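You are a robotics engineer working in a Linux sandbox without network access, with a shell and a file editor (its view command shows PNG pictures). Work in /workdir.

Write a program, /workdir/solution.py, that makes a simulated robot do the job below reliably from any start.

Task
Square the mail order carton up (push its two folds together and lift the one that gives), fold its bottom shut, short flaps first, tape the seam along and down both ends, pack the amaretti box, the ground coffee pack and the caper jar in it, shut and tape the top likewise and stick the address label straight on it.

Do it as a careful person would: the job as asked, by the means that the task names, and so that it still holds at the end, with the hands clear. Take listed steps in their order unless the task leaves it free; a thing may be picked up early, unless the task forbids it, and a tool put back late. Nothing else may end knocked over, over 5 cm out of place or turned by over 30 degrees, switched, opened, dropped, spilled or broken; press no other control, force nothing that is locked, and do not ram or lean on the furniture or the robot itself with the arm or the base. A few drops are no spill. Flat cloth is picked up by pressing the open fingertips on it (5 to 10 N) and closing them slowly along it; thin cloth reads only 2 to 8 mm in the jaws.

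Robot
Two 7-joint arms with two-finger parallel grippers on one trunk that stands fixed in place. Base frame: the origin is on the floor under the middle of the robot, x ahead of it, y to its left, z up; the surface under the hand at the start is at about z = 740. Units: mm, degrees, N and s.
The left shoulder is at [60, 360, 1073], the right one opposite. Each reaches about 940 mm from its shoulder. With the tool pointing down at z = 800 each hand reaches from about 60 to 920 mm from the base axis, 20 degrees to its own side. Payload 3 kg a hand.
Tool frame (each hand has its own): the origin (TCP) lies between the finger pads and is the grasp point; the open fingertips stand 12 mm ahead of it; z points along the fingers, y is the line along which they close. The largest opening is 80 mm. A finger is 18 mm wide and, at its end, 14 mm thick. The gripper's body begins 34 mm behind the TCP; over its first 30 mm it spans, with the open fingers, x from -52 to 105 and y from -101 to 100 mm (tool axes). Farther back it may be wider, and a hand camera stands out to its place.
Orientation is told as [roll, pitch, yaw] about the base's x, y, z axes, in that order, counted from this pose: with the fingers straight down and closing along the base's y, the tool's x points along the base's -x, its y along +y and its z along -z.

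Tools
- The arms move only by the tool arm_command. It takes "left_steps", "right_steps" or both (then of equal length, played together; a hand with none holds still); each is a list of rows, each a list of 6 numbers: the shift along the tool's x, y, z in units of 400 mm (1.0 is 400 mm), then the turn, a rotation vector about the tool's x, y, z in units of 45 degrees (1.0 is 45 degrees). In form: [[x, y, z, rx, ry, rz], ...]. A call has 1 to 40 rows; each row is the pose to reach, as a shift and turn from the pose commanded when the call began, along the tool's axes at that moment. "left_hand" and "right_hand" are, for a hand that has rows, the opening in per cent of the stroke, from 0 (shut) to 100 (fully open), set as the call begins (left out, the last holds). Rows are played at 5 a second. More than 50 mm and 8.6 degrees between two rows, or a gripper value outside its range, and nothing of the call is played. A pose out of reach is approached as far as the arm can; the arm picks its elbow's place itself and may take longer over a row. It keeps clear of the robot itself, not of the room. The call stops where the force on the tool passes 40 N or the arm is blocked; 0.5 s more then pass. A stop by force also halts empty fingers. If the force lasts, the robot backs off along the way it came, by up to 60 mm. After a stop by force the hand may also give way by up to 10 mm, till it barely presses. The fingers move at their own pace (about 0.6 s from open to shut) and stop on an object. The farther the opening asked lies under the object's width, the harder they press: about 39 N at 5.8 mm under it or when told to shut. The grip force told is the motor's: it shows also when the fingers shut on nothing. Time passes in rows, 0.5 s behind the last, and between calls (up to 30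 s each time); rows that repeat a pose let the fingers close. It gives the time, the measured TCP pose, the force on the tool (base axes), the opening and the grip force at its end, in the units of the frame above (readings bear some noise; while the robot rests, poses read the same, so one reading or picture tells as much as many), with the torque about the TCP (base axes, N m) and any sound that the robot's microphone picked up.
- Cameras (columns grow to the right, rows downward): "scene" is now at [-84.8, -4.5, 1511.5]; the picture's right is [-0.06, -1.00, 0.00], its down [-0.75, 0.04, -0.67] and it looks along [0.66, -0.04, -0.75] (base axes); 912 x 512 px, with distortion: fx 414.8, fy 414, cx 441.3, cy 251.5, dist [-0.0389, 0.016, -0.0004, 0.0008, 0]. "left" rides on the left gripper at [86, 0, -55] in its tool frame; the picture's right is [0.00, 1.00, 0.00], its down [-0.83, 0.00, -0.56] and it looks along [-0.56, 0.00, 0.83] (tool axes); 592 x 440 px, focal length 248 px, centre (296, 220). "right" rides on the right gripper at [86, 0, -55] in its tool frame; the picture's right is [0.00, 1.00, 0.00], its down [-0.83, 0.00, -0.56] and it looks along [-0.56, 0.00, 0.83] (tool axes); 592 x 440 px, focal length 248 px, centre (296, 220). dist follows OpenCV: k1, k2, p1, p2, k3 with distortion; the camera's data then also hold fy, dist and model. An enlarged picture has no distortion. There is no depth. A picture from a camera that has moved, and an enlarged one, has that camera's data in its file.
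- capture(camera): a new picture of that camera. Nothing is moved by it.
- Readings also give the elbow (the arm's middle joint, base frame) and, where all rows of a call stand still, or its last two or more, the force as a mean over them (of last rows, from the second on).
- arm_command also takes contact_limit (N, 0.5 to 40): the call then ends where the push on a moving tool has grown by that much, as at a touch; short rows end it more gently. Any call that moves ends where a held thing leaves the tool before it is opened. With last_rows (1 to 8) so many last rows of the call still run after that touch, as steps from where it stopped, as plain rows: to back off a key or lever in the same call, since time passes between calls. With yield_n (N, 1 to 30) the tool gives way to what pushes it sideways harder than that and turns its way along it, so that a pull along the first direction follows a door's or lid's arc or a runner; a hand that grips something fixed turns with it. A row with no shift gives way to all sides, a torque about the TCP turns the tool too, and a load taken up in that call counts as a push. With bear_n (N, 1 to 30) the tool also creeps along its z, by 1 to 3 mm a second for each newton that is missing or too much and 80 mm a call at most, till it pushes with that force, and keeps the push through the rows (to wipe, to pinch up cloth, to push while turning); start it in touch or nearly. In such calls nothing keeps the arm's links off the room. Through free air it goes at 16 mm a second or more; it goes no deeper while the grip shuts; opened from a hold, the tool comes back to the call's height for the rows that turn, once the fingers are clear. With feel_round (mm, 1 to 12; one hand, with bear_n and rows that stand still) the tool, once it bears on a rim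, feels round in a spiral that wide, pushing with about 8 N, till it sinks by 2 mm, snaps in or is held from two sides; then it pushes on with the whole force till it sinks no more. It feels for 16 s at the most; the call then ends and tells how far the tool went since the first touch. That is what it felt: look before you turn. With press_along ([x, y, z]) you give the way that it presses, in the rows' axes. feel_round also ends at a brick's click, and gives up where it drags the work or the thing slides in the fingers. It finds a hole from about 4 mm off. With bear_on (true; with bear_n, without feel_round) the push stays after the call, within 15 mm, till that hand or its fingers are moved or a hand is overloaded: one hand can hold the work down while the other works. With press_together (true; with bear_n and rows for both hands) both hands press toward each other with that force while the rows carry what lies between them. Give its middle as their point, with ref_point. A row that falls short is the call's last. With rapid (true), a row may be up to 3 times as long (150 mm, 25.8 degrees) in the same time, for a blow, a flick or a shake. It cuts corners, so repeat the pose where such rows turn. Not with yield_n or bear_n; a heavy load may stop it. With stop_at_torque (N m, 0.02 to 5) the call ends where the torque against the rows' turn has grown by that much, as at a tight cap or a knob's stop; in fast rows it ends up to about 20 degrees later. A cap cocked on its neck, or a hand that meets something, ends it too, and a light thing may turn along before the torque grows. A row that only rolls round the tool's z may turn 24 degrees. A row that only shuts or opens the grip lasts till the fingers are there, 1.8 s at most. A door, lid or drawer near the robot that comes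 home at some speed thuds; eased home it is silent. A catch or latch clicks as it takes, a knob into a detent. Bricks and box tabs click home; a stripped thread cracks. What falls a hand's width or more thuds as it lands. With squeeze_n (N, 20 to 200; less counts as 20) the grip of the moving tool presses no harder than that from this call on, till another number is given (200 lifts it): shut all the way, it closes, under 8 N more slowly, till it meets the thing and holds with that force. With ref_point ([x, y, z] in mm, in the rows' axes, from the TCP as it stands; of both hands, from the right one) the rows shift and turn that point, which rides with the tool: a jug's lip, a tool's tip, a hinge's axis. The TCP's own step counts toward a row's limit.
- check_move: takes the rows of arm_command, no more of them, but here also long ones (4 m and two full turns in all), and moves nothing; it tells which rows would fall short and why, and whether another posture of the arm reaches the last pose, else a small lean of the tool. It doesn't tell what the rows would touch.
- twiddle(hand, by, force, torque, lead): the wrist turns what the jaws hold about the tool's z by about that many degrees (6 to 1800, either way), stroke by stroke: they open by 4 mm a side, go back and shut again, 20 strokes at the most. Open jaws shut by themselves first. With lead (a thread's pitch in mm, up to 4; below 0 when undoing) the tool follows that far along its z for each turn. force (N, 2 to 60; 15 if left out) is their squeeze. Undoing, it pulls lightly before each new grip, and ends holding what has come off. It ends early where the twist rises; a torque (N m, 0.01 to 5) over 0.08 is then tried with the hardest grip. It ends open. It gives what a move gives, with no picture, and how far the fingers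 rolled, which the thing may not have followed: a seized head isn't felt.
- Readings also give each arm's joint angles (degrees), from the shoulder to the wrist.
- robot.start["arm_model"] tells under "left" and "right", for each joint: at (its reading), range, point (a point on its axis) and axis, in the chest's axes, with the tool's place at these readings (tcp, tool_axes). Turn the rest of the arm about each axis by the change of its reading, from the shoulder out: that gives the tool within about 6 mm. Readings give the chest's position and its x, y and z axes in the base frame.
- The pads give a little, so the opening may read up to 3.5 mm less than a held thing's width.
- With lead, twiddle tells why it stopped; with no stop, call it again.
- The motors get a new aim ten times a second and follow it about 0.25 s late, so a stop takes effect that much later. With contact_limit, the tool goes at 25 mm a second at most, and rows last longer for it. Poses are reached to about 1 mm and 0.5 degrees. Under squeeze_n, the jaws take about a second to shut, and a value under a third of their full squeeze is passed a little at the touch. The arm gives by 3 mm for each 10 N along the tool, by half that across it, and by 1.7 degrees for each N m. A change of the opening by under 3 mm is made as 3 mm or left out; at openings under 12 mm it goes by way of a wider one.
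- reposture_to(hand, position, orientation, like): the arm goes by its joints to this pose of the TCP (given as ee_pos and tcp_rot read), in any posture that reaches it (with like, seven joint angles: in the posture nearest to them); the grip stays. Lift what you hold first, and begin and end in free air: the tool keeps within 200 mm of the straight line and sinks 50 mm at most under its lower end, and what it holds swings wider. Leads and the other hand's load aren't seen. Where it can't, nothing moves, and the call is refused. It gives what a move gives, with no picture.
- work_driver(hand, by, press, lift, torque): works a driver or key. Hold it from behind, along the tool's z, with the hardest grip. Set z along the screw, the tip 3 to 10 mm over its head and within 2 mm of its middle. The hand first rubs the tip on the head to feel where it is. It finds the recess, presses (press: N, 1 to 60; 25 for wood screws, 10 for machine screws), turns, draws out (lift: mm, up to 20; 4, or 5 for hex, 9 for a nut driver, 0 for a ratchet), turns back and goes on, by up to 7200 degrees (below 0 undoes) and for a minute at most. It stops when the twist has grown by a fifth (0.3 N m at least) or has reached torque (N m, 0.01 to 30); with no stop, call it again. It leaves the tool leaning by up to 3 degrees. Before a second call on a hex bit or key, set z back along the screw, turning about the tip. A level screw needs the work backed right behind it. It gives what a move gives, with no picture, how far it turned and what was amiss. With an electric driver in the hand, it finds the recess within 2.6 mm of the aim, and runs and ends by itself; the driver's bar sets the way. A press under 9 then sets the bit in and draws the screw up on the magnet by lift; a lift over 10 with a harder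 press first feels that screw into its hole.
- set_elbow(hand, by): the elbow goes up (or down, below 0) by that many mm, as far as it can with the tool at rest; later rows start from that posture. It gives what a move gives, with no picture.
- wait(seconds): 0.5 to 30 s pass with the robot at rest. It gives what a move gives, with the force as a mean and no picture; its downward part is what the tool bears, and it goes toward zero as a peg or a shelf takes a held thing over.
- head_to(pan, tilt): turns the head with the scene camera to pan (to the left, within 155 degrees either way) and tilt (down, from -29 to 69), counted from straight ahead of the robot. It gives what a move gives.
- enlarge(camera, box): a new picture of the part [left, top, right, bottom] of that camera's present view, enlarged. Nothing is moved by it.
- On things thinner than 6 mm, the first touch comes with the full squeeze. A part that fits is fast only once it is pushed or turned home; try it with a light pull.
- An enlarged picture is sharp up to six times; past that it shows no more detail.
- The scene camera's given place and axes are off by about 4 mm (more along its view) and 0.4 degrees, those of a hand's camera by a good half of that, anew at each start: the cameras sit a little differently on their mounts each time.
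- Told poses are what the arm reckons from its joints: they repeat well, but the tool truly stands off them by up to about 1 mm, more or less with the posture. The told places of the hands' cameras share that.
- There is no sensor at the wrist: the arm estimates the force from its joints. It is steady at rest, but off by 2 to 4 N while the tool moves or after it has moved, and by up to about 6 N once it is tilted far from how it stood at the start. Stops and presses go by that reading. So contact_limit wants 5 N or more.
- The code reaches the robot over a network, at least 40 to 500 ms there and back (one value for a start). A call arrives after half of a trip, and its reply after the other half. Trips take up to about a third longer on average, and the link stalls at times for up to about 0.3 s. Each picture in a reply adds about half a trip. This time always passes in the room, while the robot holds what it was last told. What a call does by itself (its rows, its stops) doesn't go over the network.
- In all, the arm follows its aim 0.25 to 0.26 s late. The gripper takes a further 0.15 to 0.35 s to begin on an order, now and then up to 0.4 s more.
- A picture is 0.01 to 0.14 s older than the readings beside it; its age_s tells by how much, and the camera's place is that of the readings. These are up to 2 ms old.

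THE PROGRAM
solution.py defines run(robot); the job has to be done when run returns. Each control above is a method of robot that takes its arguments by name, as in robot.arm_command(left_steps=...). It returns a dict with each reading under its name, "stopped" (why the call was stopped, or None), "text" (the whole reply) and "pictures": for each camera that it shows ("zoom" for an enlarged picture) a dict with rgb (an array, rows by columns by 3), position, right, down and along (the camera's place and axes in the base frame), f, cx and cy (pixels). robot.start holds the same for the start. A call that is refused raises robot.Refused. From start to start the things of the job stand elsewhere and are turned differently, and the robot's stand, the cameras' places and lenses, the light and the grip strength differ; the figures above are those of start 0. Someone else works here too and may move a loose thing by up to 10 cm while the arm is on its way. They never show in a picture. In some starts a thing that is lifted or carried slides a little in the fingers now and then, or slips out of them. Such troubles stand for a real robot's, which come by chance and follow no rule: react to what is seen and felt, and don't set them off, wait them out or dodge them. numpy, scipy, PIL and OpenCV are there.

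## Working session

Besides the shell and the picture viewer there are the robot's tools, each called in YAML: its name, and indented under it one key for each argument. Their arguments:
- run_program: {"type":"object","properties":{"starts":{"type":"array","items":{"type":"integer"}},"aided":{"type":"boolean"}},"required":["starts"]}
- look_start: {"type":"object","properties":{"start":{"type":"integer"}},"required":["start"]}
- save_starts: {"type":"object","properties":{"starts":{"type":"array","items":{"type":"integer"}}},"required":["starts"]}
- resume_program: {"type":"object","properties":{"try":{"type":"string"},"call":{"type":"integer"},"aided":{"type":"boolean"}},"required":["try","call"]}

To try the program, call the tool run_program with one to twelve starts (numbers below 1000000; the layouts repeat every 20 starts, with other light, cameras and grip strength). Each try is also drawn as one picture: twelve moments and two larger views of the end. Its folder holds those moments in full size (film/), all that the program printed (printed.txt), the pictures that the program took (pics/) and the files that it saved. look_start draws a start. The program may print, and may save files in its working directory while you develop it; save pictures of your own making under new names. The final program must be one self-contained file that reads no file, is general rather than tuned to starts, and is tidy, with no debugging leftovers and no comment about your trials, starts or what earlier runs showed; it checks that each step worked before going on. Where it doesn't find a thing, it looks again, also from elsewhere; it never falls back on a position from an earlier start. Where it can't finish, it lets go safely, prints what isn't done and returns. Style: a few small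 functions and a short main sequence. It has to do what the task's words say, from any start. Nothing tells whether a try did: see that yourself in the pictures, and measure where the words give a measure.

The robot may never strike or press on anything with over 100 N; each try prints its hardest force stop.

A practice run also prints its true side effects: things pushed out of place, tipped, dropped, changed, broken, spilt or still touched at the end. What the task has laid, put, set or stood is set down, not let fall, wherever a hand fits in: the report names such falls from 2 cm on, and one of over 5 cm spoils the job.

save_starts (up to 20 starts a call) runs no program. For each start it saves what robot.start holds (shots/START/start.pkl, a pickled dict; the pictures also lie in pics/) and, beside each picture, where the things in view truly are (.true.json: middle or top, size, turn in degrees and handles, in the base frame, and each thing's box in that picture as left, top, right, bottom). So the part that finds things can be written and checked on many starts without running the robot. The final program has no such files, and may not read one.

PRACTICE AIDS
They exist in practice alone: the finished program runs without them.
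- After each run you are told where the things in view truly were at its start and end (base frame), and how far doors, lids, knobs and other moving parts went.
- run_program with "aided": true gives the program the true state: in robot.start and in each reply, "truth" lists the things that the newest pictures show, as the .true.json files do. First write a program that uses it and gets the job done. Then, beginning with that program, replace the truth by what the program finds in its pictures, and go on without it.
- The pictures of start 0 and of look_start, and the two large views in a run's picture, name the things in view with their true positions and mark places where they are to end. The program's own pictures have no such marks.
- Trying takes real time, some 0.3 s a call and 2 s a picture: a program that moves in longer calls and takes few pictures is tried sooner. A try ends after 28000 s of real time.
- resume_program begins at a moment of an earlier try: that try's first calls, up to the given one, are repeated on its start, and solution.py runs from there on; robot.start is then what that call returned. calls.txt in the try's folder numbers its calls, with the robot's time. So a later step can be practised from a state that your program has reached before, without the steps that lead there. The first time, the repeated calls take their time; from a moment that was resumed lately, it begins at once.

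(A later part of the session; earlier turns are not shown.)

```bash
cd /workdir && ls && wc -l src/*.py dev.py && cat mk.sh
```

```text
__pycache__
chk.py
chk2.py
cls.py
cstat.py
dev.py
geo.py
kin.py
last.sh
lay.py
lays.py
lg.sh
lib0.py
main.py
mk.sh
mont.py
pics
pv.py
runs
shots
solution.py
src
src_054
start0
t1.py
tab.py
tplan.py
tv1.py
v
  159 src/a_geometry.py
  182 src/b_vision.py
  114 src/c_motion.py
  194 src/d_plan.py
  535 src/e_steps.py
   28 src/f_main.py
   87 dev.py
 1299 total
#!/bin/bash
# mk.sh [until] [from_run after_step]: builds solution.py with the dev overlay
cd /workdir; cat src/[a-f]_*.py > main.py; cat main.py dev.py > solution.py
echo "UNTIL='${1:-}'" >> solution.py
if [ -n "$2" ]; then C=$(grep -- "-- done $3 at" runs/$2/log.txt | awk '{print $NF}'); echo "FROM=('$2','$3'); CALL0=$C" >> solution.py; echo "resume $2 call $C"; else echo "FROM=None; CALL0=0" >> solution.py; fi
[ -f extra.py ] && cat extra.py >> solution.py
python3 -m py_compile solution.py
```

```bash
cd /workdir && cat src/a_geometry.py src/b_vision.py
```

```text
"""Sets up a mail order carton, packs it, tapes it and labels it. Lengths are in mm, angles in degrees."""
from contextlib import suppress
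from dataclasses import dataclass

import cv2
import numpy as np
from scipy.spatial.transform import Rotation

X, Y, Z = np.eye(3)
LEFT, RIGHT = "left", "right"
SIDE = {LEFT: 1, RIGHT: -1}
DOWN = np.diag([-1.0, 1.0, -1.0])  # tool axes with the fingers down, closing along y
TABLE = 740
TIP = 12  # from the TCP to the fingertips

# The carton: half its length and width between the creases, its walls' and flaps' height.
LENGTH, WIDTH, WALL, FLAP = 112, 76.5, 112, 75
GOODS = {  # colour, size
    "amaretti box": ("red", (100, 52, 50)),
    "ground coffee pack": ("green", (90, 48, 45)),
    "caper jar": ("gold", (52, 52, 60)),
}


class Trouble(Exception):
    """A step did not go as it should."""


class OutOfReach(Trouble):
    """An arm fell short of its aim."""


def require(condition, complaint):
    if not condition:
        raise Trouble(complaint)


# ---------------------------------------------------------------- geometry

def sin(angle):
    return np.sin(np.radians(angle))


def cos(angle):
    return np.cos(np.radians(angle))


def wrap(angle, period=360, around=0):
    return (angle - around + period / 2) % period - period / 2 + around


def turn(axis, angle):
    return Rotation.from_rotvec(np.multiply(axis, angle), degrees=True).as_matrix()


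def rotvec(matrix):
    return Rotation.from_matrix(matrix).as_rotvec(degrees=True)


def distance(a, b):
    return np.linalg.norm(np.subtract(a, b), axis=-1)


@dataclass(frozen=True)
class Place:
    """A point of the table and a heading; its own coordinates are along, across (to the left) and up."""
    x: float
    y: float
    yaw: float = 0.0

    @property
    def xy(self):
        return np.array([self.x, self.y])

    @property
    def axes(self):
        c, s = cos(self.yaw), sin(self.yaw)
        return np.array([[c, -s, 0], [s, c, 0], [0, 0, 1]])

    def world(self, points):
        return np.asarray(points) @ self.axes.T + (self.x, self.y, TABLE)

    def local(self, points):
        return (np.asarray(points) - (self.x, self.y, TABLE)) @ self.axes

    def moved(self, along=0, across=0, yaw=0):
        return Place(*self.world((along, across, 0))[:2], self.yaw + yaw)

    def pose(self, along, across, up, yaw=0, roll=0, pitch=0):
        """The tool pose here: fingers down, turned by yaw, then leaned about this place's own axes."""
        return self.world((along, across, up)), self.axes @ turn(Y, pitch) @ turn(X, roll) @ turn(Z, yaw) @ DOWN


def between(a, b, count):
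    return [Place(*values) for values in np.linspace((a.x, a.y, a.yaw), (b.x, b.y, b.yaw), count)]


def offset(pose, shift=(0, 0, 0), tool=(0, 0, 0)):
    """The pose shifted along the base's axes and along its own."""
    return pose[0] + shift + pose[1] @ tool, pose[1]


def block(along, across, up):
    """The points of a lattice; with two values each, the corners of a block."""
    return np.array([(a, b, c) for a in along for b in across for c in up], float)


def disc(radius, up, along=0, across=0):
    return np.array([(along + radius * cos(a), across + radius * sin(a), z) for a in range(0, 360, 15) for z in up])


def patch(along, across):
    """Points spread over a rectangle."""
    return block(*(np.linspace(a, b, int((b - a) / 12) + 2) for a, b in (along, across)), [0])


def gap(points, place, along, across):
    """How far the nearest of the points lies outside a rectangle of that place (below 0: inside)."""
    low, high = np.transpose([along, across])
    out = np.abs(place.local(points)[:, :2] - (low + high) / 2) - (high - low) / 2
    return (np.linalg.norm(np.maximum(out, 0), axis=1) + np.minimum(out.max(axis=1), 0)).min()


# ---------------------------------------------------------------- shapes, each a list of convex parts

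def carton_shape(shear, short=0, long=0, upright=False):
    """The standing carton, its upper flaps folded in by these angles; upright: on its shut bottom."""
    base, lower = (2, 90) if upright else (FLAP, 0)
    slant = np.array([cos(shear), sin(shear), 0])
    parts = []
    for side in (1, -1):
        end = side * LENGTH * X, (WIDTH - 1) * slant, side * np.cross(slant, Z), short, 4
        flank = side * WIDTH * slant, (LENGTH - 1) * X, side * Y, long, 0
        for middle, half, out, upper, sunk in (end, flank):
            corners = middle + block((-1, 1), (-1.7, 1.7), [0]) @ (half, out, Z)
            sheets = [(base, WALL * Z)] + [(level, FLAP * (way * cos(fold) * Z - sin(fold) * out))
                                           for level, way, fold in ((base + sunk, -1, lower), (base + WALL - sunk, 1, upper))]
            parts += [np.r_[corners, corners + extent] + level * Z for level, extent in sheets]
    return parts


def lying_shape(shear):
    """The carton on its front wall; the bottom flaps point across, the left fold lies ahead."""
    rest = np.array([0, -FLAP - WALL / 2, WIDTH * sin(shear) + 3.5])
    return [part @ turn(X, 90) + rest for part in carton_shape(shear)]


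def good_shape(name):
    length, width, height = GOODS[name][1]
    if name == "caper jar":
        return [disc(19.5, (height - 9, height))]  # its lid
    return [block((-length / 2, length / 2), (-width / 2, width / 2), (0, height))]


def label_shape(up):
    return [block((-57, 57), (-38, 38), [up])]


GUN_SHAPE = [disc(35, [56], 36.5, 10), block((-153, -22), (-27.5, -7.5), (9, 37))]  # its red hub and handle


# ---------------------------------------------------------------- vision

ANY = (-9, 9)
CARD, TAPE = ((0.08, 0.29), (-0.52, -0.15), ANY), ((0.27, 0.7), (-9, -0.52), ANY)
COLOURS = {  # ranges of log(red/green), log(blue/green) and log(brightness), each against the table's grey
    "card": [CARD],
    "tape": [TAPE],
    "carton": [CARD, TAPE],
    "red": [((0.55, 9), (-0.45, 9), ANY), ((0.2, 9), (-0.07, 9), (0, 9))],  # plain, and under glare
    "green": [((-9, -0.13), (-0.6, 0.1), ANY)],
    "gold": [((0.08, 0.36), (-9, -0.52), ANY)],
    "white": [((-0.12, 0.12), (-0.2, 0.15), (0.72, 9))],
    "table": [((-0.08, 0.08), (-0.1, 0.1), (-0.7, 0.6))],
}
FINGER_ROW = 280  # in a hand's picture, the fingers show below this row


class Picture:
    """A camera's picture with its colour cast taken out."""

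    def __init__(self, data, on_hand):
        self.origin = np.array(data["position"], float)
        self.axes = np.array([data["right"], data["down"], data["along"]], float)
        self.lens = np.array([[data["f"], 0, data["cx"]], [0, data.get("fy") or data["f"], data["cy"]], [0, 0, 1]])
        rgb = np.ascontiguousarray(data["rgb"][:, :, :3])
        if data.get("dist") is not None:
            rgb = cv2.undistort(rgb, self.lens, np.array(data["dist"], float))
        red, green, blue = np.moveaxis(np.log(cv2.GaussianBlur(rgb.astype(np.float32), (0, 0), 0.8) + 4), 2, 0)
        tones = np.dstack([red - green, blue - green, green])
        samples = tones[::4, ::4].reshape(-1, 3)
        samples = samples[(samples[:, 2] > 3.3) & (samples[:, 2] < 4.8)]
        grey = np.array([0.05, -0.05, 4.2])
        for radius in (0.2, 0.12, 0.08, 0.05):
            near = samples[distance(samples[:, :2], grey[:2]) < radius]
            grey = np.median(near, axis=0) if len(near) else grey
        self.tones = tones - grey
        self.open = np.ones(green.shape, bool)
        self.open[FINGER_ROW:] = not on_hand
        self.print_size = 7 if on_hand else 3

    def mask(self, colour):
        return np.any([cv2.inRange(self.tones, *np.transpose(ranges).astype(float)) for ranges in COLOURS[colour]], axis=0)

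    def carton_mask(self):
        """Card and tape, and whatever they enclose but the table."""
        mask = self.mask("carton").astype(np.uint8)
        outlines = cv2.findContours(cv2.medianBlur(mask, 3), cv2.RETR_EXTERNAL, cv2.CHAIN_APPROX_SIMPLE)[0]
        return (cv2.drawContours(mask, outlines, -1, 1, cv2.FILLED) > 0) & ~self.mask("table")

    def pixels(self, points):
        seen = (points - self.origin) @ self.axes.T @ self.lens.T
        return seen[:, :2] / np.maximum(seen[:, 2:], 20)

    def share(self, colour, points):
        """The share of these points at which the picture shows the colour."""
        pixels = self.pixels(points).astype(np.float32)[None]
        return cv2.remap(self.mask(colour).astype(np.uint8), pixels, None, cv2.INTER_NEAREST).mean()

    def points(self, pixels, up):
        """Where these pixels lie, if that is so high over the table."""
        rays = np.c_[pixels, np.ones(len(pixels))] @ np.linalg.inv(self.lens).T @ self.axes
        return self.origin + rays * ((TABLE + up - self.origin[2]) / np.minimum(rays[:, 2:], -0.05))

    def draw(self, parts, place):
        canvas = np.zeros(self.open.shape, np.uint8)
        for part in parts:
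            corners = np.round(self.pixels(place.world(part)) * 16).astype(np.int32)
            cv2.fillConvexPoly(canvas, cv2.convexHull(corners), 1, shift=4)
        return canvas

    def blobs(self, colour):
        """The convex outlines of the patches of a colour, largest first. Pale print counts with a patch."""
        mask = self.mask(colour).astype(np.uint8)
        if colour in ("red", "green"):
            reach = np.ones((self.print_size,) * 2)
            mask |= cv2.dilate(cv2.medianBlur(mask, 3), reach) & (self.tones[:, :, 2] > 0.6) & ~self.mask("card")
            mask = cv2.morphologyEx(mask, cv2.MORPH_CLOSE, reach)
        mask = cv2.medianBlur(mask, 3)
        outlines = cv2.findContours(mask, cv2.RETR_EXTERNAL, cv2.CHAIN_APPROX_NONE)[0]
        return sorted((cv2.convexHull(o)[:, 0] for o in outlines if len(o) > 12), key=cv2.contourArea, reverse=True)

    def footprint(self, outline, up):
        """The place, length and width of the least rectangle round an outline at that height."""
        (x, y), (length, width), yaw = cv2.minAreaRect(self.points(outline, up)[:, :2].astype(np.float32))
        if width > length:
            length, width, yaw = width, length, yaw + 90
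        return Place(x, y, wrap(yaw, 180)), length, width

    def filled(self, outlines):
        canvas = np.zeros(self.open.shape, np.uint8)
        for outline in outlines:
            cv2.fillConvexPoly(canvas, outline, 1)
        return canvas > 0

    def fit(self, mask, shape, place, angles=(), step=8.0):
        """Shifts, turns and folds shape(*angles) till it covers the mask best. Gives place, angles and the match."""
        gain = cv2.GaussianBlur(np.where(mask, 1, -1).astype(np.float32), (0, 0), 1.5) * self.open

        def drawn(values):
            return self.draw(shape(*values[3:]), Place(*values[:3]))

        def score(values):
            return gain[drawn(values) > 0].sum()

        values = np.array([place.x, place.y, place.yaw, *angles], float)
        best = score(values)
        moves = np.diag([1, 1] + [0.6] * (len(values) - 2))
        while step > 0.2:
            before = best
            for move in (*moves, *-moves):
                while (trial := score(values + step * move)) > best:
                    values, best = values + step * move, trial
            step = step if best > before else step / 2
        inside = drawn(values)
        near = (cv2.dilate(inside, np.ones((15, 15))) > 0) & self.open
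        match = (mask & (inside > 0))[near].sum() / max((mask | (inside > 0))[near].sum(), 1)
        return Place(*values[:3]), values[3:], match


def find_block(picture, colour, parts, wanted):
    """The place of a one-coloured convex thing, among the patches that wanted(place) accepts; or None."""
    found = []
    low, high = parts[0].min(axis=0), parts[0].max(axis=0)
    for outline in picture.blobs(colour):
        place, length, width = picture.footprint(outline, (low[2] + high[2]) / 2)
        if wanted(place) and 0.7 < length / (high - low)[0] < 1.9 and 0.7 < width / (high - low)[1] < 2.6:
            mask = picture.filled([outline])
            found += [picture.fit(mask, lambda: parts, place.moved(yaw=yaw)) for yaw in (0, 60, -60)]
    place, _, match = max(found, key=lambda fit: fit[2], default=(None, None, 0))
    return Place(place.x, place.y, wrap(place.yaw, 180)) if match > 0.72 else None


def find_good(picture, name, wanted):
    return find_block(picture, GOODS[name][0], good_shape(name), wanted)


def find_label(picture, wanted, up=75):
    return find_block(picture, "white", label_shape(up), wanted)


def find_gun(picture, wanted):
    found = []
    outlines = [o for o in picture.blobs("red") if wanted(picture.footprint(o, 30)[0])]
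    for outline in outlines:
        hub, length, width = picture.footprint(outline, 56)
        if 42 < width and length < 95:
            for yaw in range(-60, 61, 30):
                guess = Place(hub.x, hub.y, yaw).moved(-37, -10)
                found.append(picture.fit(picture.filled(outlines), lambda: GUN_SHAPE, guess))
    place, _, match = max(found, key=lambda fit: fit[2], default=(None, None, 0))
    return place if match > 0.72 else None


def find_flat_carton(picture, wanted):
    for outline in picture.blobs("card"):
        place, length, width = picture.footprint(outline, 8)
        if wanted(place) and abs(length - 375) < 50 and abs(width - 262) < 50:
            place = Place(place.x, place.y, wrap(place.yaw, 180, 80))
            place, _, match = picture.fit(picture.mask("card"), lambda: lying_shape(2), place)
            if match > 0.8:
                return place
    return None


def find_table(picture):
    """The x of the table's front edge, the y of its left one, and points along the foot of the leaflet behind."""
    xs, ys = np.arange(200, 1200, 4), np.arange(-700, 700, 4)
    pixels = picture.pixels(block(xs, ys, [TABLE])).astype(np.float32).reshape(len(xs), len(ys), 2)

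    def plan(colour):
        mask = cv2.remap(picture.mask(colour).astype(np.uint8), pixels, None, cv2.INTER_NEAREST)
        return cv2.morphologyEx(mask, cv2.MORPH_OPEN, np.ones((5, 5)))

    _, patches, sizes, _ = cv2.connectedComponentsWithStats(plan("table"))
    top = patches == 1 + sizes[1:, cv2.CC_STAT_AREA].argmax()
    front = np.median(xs[top[:, abs(ys) < 300].argmax(axis=0)]) + 10
    left = np.median(ys[::-1][top[abs(xs - front - 200) < 150, ::-1].argmax(axis=1)]) - 10
    paper = plan("white") * (xs > front + 340)[:, None]
    paper[-1] = 1
    return front, left, np.c_[xs[paper.argmax(axis=0)], ys, np.full(len(ys), TABLE)][(ys < 0)][::4]
```

```bash
cd /workdir && cat src/c_motion.py src/d_plan.py
```

```text
# ---------------------------------------------------------------- motion

HOME = {LEFT: (np.array([450, 420, 1100]), DOWN), RIGHT: (np.array([450, -560, 1100]), DOWN)}
MID_YAW = {LEFT: -65, RIGHT: 55}  # the middle of each wrist's range


def coordinates(hand, pose):
    """A pose as position, lean and yaw; going straight between these keeps the wrist in its range."""
    position, axes = pose
    hinge = np.cross(-Z, axes[:, 2])
    lean = hinge / max(np.linalg.norm(hinge), 1e-9) * np.degrees(np.arccos(np.clip(-axes[2, 2], -1, 1)))
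    return np.r_[position, lean, wrap(rotvec(turn(lean, -1) @ axes @ DOWN)[2], 360, MID_YAW[hand])]


class Robot:
    """The robot's controls, in terms of tool poses (position, axes) in the base frame."""

    def __init__(self, controls):
        self.controls, self.state = controls, controls.start
        self.aim = {hand: self.pose(hand) for hand in SIDE}

    def read(self, hand, reading):
        return np.array(self.state[f"{hand}_{reading}"], float)

    def pose(self, hand):
        turned = Rotation.from_euler("xyz", self.read(hand, "tcp_rot"), degrees=True).as_matrix()
        return self.read(hand, "ee_pos"), turned @ DOWN

    def force(self, hand):
        self.state = self.controls.wait(seconds=0.5)
        return self.read(hand, "ft_force")

    def picture(self, camera):
        return Picture(self.controls.capture(camera=camera)["pictures"][camera], camera in SIDE)

    def play(self, paths, step=45, grip=None, **options):
        """Takes the hands through their poses together, in rows of that step. Tells if a touch ended it."""
        legs = np.array([[coordinates(hand, pose) for pose in (self.aim[hand], *path)] for hand, path in paths.items()])
        rows = []
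        for start, end in zip(legs.swapaxes(0, 1), legs.swapaxes(0, 1)[1:]):
            swing = distance(start[:, 3:6], end[:, 3:6]) + abs(start[:, 6] - end[:, 6])
            count = max(distance(start[:, :3], end[:, :3]).max() / step, swing.max() / np.clip(step / 2, 3, 8), 0.5)
            rows += list(np.linspace(start, end, int(np.ceil(count)) + 1)[1:])
        if grip is not None:
            options.update({hand + "_hand": min(grip / 0.8, 100) for hand in paths})
        for first in range(0, len(rows), 40):
            for index, hand in enumerate(paths):
                position, axes = self.aim[hand]
                poses = [(row[index, :3], turn(row[index, 3:6], 1) @ turn(Z, row[index, 6]) @ DOWN)
                         for row in rows[first:first + 40]]
                options[hand + "_steps"] = [np.r_[(p - position) @ axes / 400, rotvec(axes.T @ a) / 45].tolist()
                                            for p, a in poses]
                self.aim[hand] = poses[-1]
            self.state = self.controls.arm_command(**options)
            short = max(self.settle(hand) for hand in paths)
            if self.state["stopped"]:
                require("contact_limit" in options, f"the arm was stopped: {self.state['stopped']}")
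                return True
            if short > 15 and "bear_n" not in options:
                raise OutOfReach("a pose is out of reach")
        return False

    def settle(self, hand):
        """Takes the reached pose for the aim where the arm fell short of it, and tells by how much."""
        position, axes = self.pose(hand)
        shift, swing = distance(position, self.aim[hand][0]), np.linalg.norm(rotvec(axes.T @ self.aim[hand][1]))
        force, torque = (np.linalg.norm(self.read(hand, "ft_" + load)) for load in ("force", "torque"))
        if self.state["stopped"] or shift > 2.5 + 0.35 * force or swing > 2 + 2 * torque:
            self.aim[hand] = position, axes
            return shift + swing
        return 0

    def move(self, hand, *poses, **options):
        return self.play({hand: poses}, **options)

    def shift(self, hand, by, **options):
        return self.move(hand, offset(self.aim[hand], by), **options)

    def both(self, pose_of, *waypoints, **options):
        return self.play({hand: [pose_of(hand, *point) for point in waypoints] for hand in SIDE}, **options)

    def grip(self, opening, *hands, **options):
        """Sets the opening and tells the narrowest one reached."""
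        self.play({hand: [self.aim[hand]] * 8 for hand in hands}, grip=opening, **options)
        return min(self.read(hand, "opening") for hand in hands)

    def rest(self, *hands):
        """Lifts the hands and takes them aside; an arm that can't go straight there goes by its joints."""
        lifted = {hand: offset(self.aim[hand], max(0, 1060 - self.aim[hand][0][2]) * Z) for hand in hands}
        try:
            self.play({hand: [lifted[hand], HOME[hand]] for hand in hands})
        except OutOfReach:
            for hand in hands:
                self.state = self.controls.reposture_to(hand=hand, position=HOME[hand][0].tolist(), orientation=[0, 0, 0],
                                                        like=self.controls.start[f"{hand}_joint angles"])
                self.aim[hand] = self.pose(hand)

    def let_go(self):
        """Opens both hands a little, draws them back along their fingers and takes them aside."""
        for hand in SIDE:
            with suppress(Trouble):
                self.grip(self.read(hand, "opening") + 12, hand)
                self.move(hand, offset(self.aim[hand], 15 * Z, -45 * Z), step=10)
        for hand in SIDE:
            with suppress(Trouble):
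                self.rest(hand)


def from_side(place, hand, along, out, up, lean):
    """The pose with the fingertips that far out on the hand's own side, spread lengthwise, leaning in from there."""
    side = SIDE[hand]
    return offset(place.pose(along, side * out, up, yaw=-90 * side, roll=-lean * side), tool=-TIP * Z)


# ---------------------------------------------------------------- where things are, and where to work

SHOULDER = {LEFT: (60, 360), RIGHT: (60, -360)}
LEFT_REACH = 775
CARRY = 230  # the TCP's height over the table with goods in the hand


@dataclass
class Bench:
    """What is known of the table and the things on it."""
    front: float
    left: float
    leaflet: np.ndarray
    carton: Place
    gun: Place
    label: Place
    goods: dict
    spot: Place = None  # where the carton is closed
    upright: bool = False  # it stands on its taped bottom

    @property
    def rim(self):
        """The height of the upper flaps' creases."""
        return WALL if self.upright else FLAP + WALL

    def feeder_points(self):
        return self.label.world(np.r_[patch((-42, 85), (-60, 60)), patch((-57, -42), (-38, 38))])

    def gun_points(self):
        parts = disc(54, [0], 36, 10), patch((-153, -22), (-28, -6)), patch((90, 153), (-62, -15))
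        return self.gun.world(np.concatenate(parts))

    def low_points(self, without):
        """The feeder and the other goods."""
        others = [good_points(name, place) for name, place in self.goods.items() if name != without]
        return np.concatenate([self.feeder_points(), *others])


def good_points(name, place):
    length, width, _ = GOODS[name][1]
    if name == "caper jar":
        return place.world(disc(width / 2, [0]))
    return place.world(patch((-length / 2, length / 2), (-width / 2, width / 2)))


def reach(hand, place, along, across):
    return distance(place.world((along, across, 0))[:2], SHOULDER[hand])


def spare_reach(place, along, across):
    return LEFT_REACH - reach(LEFT, place, along, across)


def search(finder, what, robot, hand, near, up):
    """Finds a thing with a hand's camera: from over where it should be, then from round about."""
    for along, across in ((0, 0), (-90, 0), (0, 110), (0, -110), (60, 0)):
        view = near.moved(along, across)
        if hand == RIGHT or spare_reach(view, 0, 0) > -10:
            robot.move(hand, view.pose(0, 0, up))
            if (found := finder(robot.picture(hand))) is not None:
                return found
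    raise Trouble(f"the {what} is not to be seen")


def within(place, radius):
    return lambda other: distance(other.xy, place.xy) < radius


def sight_flat_carton(robot, near):
    def finder(picture):
        return find_flat_carton(picture, within(near, 200))
    return search(finder, "flat carton", robot, RIGHT, Place(near.x + 20, near.y), 370)


def sight_shape(robot, bench, shape, angles, up):
    """Fits shape(*angles) to the carton from that high over it. Keeps its place and gives the angles."""
    def finder(picture):
        place, fitted, match = picture.fit(picture.carton_mask(), shape, bench.carton, angles, step=16)
        return (place, fitted) if match > 0.82 else None
    bench.carton, fitted = search(finder, "carton", robot, RIGHT, Place(bench.carton.x - 20, bench.carton.y), up)
    return fitted


def sight_carton(robot, bench, shear=90, short=0, long=0):
    """Measures the standing carton, starting from these angles of its walls and upper flaps."""
    def shape(*angles):
        return carton_shape(*angles, bench.upright)
    return sight_shape(robot, bench, shape, (shear, short, long), bench.rim + 285)


def survey(robot):
    """Looks the table over with the head's camera, whose aim is checked by a hand's."""
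    for pan, tilt in ((-10, 48), (-20, 42), (5, 42)):
        robot.rest(LEFT, RIGHT)
        robot.controls.head_to(pan=pan, tilt=tilt)
        picture = robot.picture("scene")
        front, left, _ = find_table(picture)

        def on_table(place):
            return front < place.x < front + 620 and -1000 < place.y < left

        rough = find_flat_carton(picture, on_table)
        if rough is None:
            continue
        carton = sight_flat_carton(robot, rough)
        rays = [place.world(8 * Z) - picture.origin for place in (rough, carton)]
        error = np.cross(*rays) / np.prod(np.linalg.norm(rays, axis=1))
        picture.axes = picture.axes @ Rotation.from_rotvec(error).as_matrix().T
        goods = {name: find_good(picture, name, lambda place: on_table(place) and place.y > carton.y) for name in GOODS}
        gun = find_gun(picture, lambda place: on_table(place) and place.y < carton.y)
        label = find_label(picture, on_table)
        if None not in (gun, label, *goods.values()):
            return Bench(*find_table(picture), carton, gun, label, goods)
    raise Trouble("not all the things of the job are to be seen")


def choose_spot(bench):
    """A place for the carton with room round it, that both arms and the tape gun can work."""
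    feeder, gun = bench.feeder_points(), bench.gun_points()

    def merit(spot):
        room = min(spare_reach(spot, 53, 15), spare_reach(spot, 0, -43),
                   reach(RIGHT, spot, -270, -205) - 225, 800 - reach(RIGHT, spot, 189, 0),  # to work both ends
                   spot.x - bench.front - 90,
                   gap(bench.leaflet, spot, (-165, 165), (-120, 120)),
                   gap(feeder, spot, (-115, 115), (-215, 215)), gap(feeder, spot, (0, 190), (-40, 40)),
                   gap(gun, spot, (-100, 100), (-190, 190)))
        return min(room, 12) - 0.04 * distance(spot.xy, (545, -190))

    return max((Place(x, y, np.clip((630 - x) / 9, 0, 10)) for x in range(480, 660, 5) for y in range(-260, -40, 5)), key=merit)


def opening_zones(start, flat):
    """The rectangles that the flat carton slides through, and that the hands need at its folds."""
    slide = [(place, (-188, 188), (-134, 134)) for place in between(start, flat, 5)[1:]]
    hands = [(flat, sorted((side * 185, side * out)), (-half, half))
             for side in (1, -1) for out, half in ((245, 103), (322, 15))]
    return slide + hands


def choose_flat_place(bench):
    """Where the flat carton has room to be opened and stood up."""
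    start = bench.carton
    fixed = np.concatenate([bench.feeder_points(), bench.gun_points(), bench.leaflet])

    def merit(flat):
        room = min(spare_reach(flat, 205, 0), spare_reach(flat, 0, 0) + 60, flat.x - bench.front - 85, flat.x - 520)
        if room > -30:
            room = min(room, *(gap(fixed, *zone) for zone in opening_zones(start, flat)))
        return min(room, 15) - 0.01 * distance(flat.xy, (570, -215)) - 0.1 * abs(flat.yaw - 90)

    places = (Place(x, y, yaw) for x in range(500, 680, 15) for y in range(-330, -60, 15) for yaw in range(60, 111, 10))
    best = max(places, key=merit)
    return start if merit(start) > merit(best) - 3 else best


def grasp_room(bench, name, grasp, boxed):
    """The room for the left hand at this grasp; boxed: with the open carton at its spot."""
    half = GOODS[name][1][1] / 2 + 33
    room = gap(bench.low_points(name), grasp, (-9, 9), (-half, half))
    if boxed:
        carton = bench.spot.world(patch((-118, 118), (-143, 143)))
        room = min(room, gap(carton, grasp, (-20, 20), (-101, 101)), gap(carton, grasp, (-110, 54), (-16, 16)))
    return room


def choose_grasp(bench, name, boxed):
    """The best place for the left hand over one of the goods, and the room it has."""
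    place = bench.goods[name]
    if name == "caper jar":
        grasps = [Place(place.x, place.y, yaw) for yaw in range(-180, 31, 15)]
    else:
        shifts = [0] if boxed else range(-36, 37, 6)
        yaws = [yaw for yaw in place.yaw + np.array([-360, -180, 0]) if -200 < yaw < 45]
        grasps = [Place(*place.moved(shift).xy, yaw) for shift in shifts for yaw in yaws]
    best = max(grasps, key=lambda grasp: min(grasp_room(bench, name, grasp, boxed), 15)
               - 0.15 * distance(grasp.xy, place.xy) - 0.01 * abs(grasp.yaw + 45))
    return best, grasp_room(bench, name, best, boxed)


def choose_parking(bench, name, zones):
    """A free place for one of the goods, out of these zones."""
    others = bench.low_points(name)

    def merit(place):
        own = good_points(name, place)
        room = min(spare_reach(place, 0, 0) - 40, place.x - bench.front - 75, bench.left - place.y - 75,
                   grasp_room(bench, name, place, True), gap(others, place, (-70, 70), (-70, 70)),
                   gap(bench.leaflet, place, (-130, 130), (-130, 130)), *(gap(own, *zone) for zone in zones))
        return min(room, 25) - 0.02 * distance(place.xy, bench.goods[name].xy)

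    return max((Place(x, y, yaw) for x in range(400, 800, 30) for y in range(40, 420, 30) for yaw in (0, -90)), key=merit)
```

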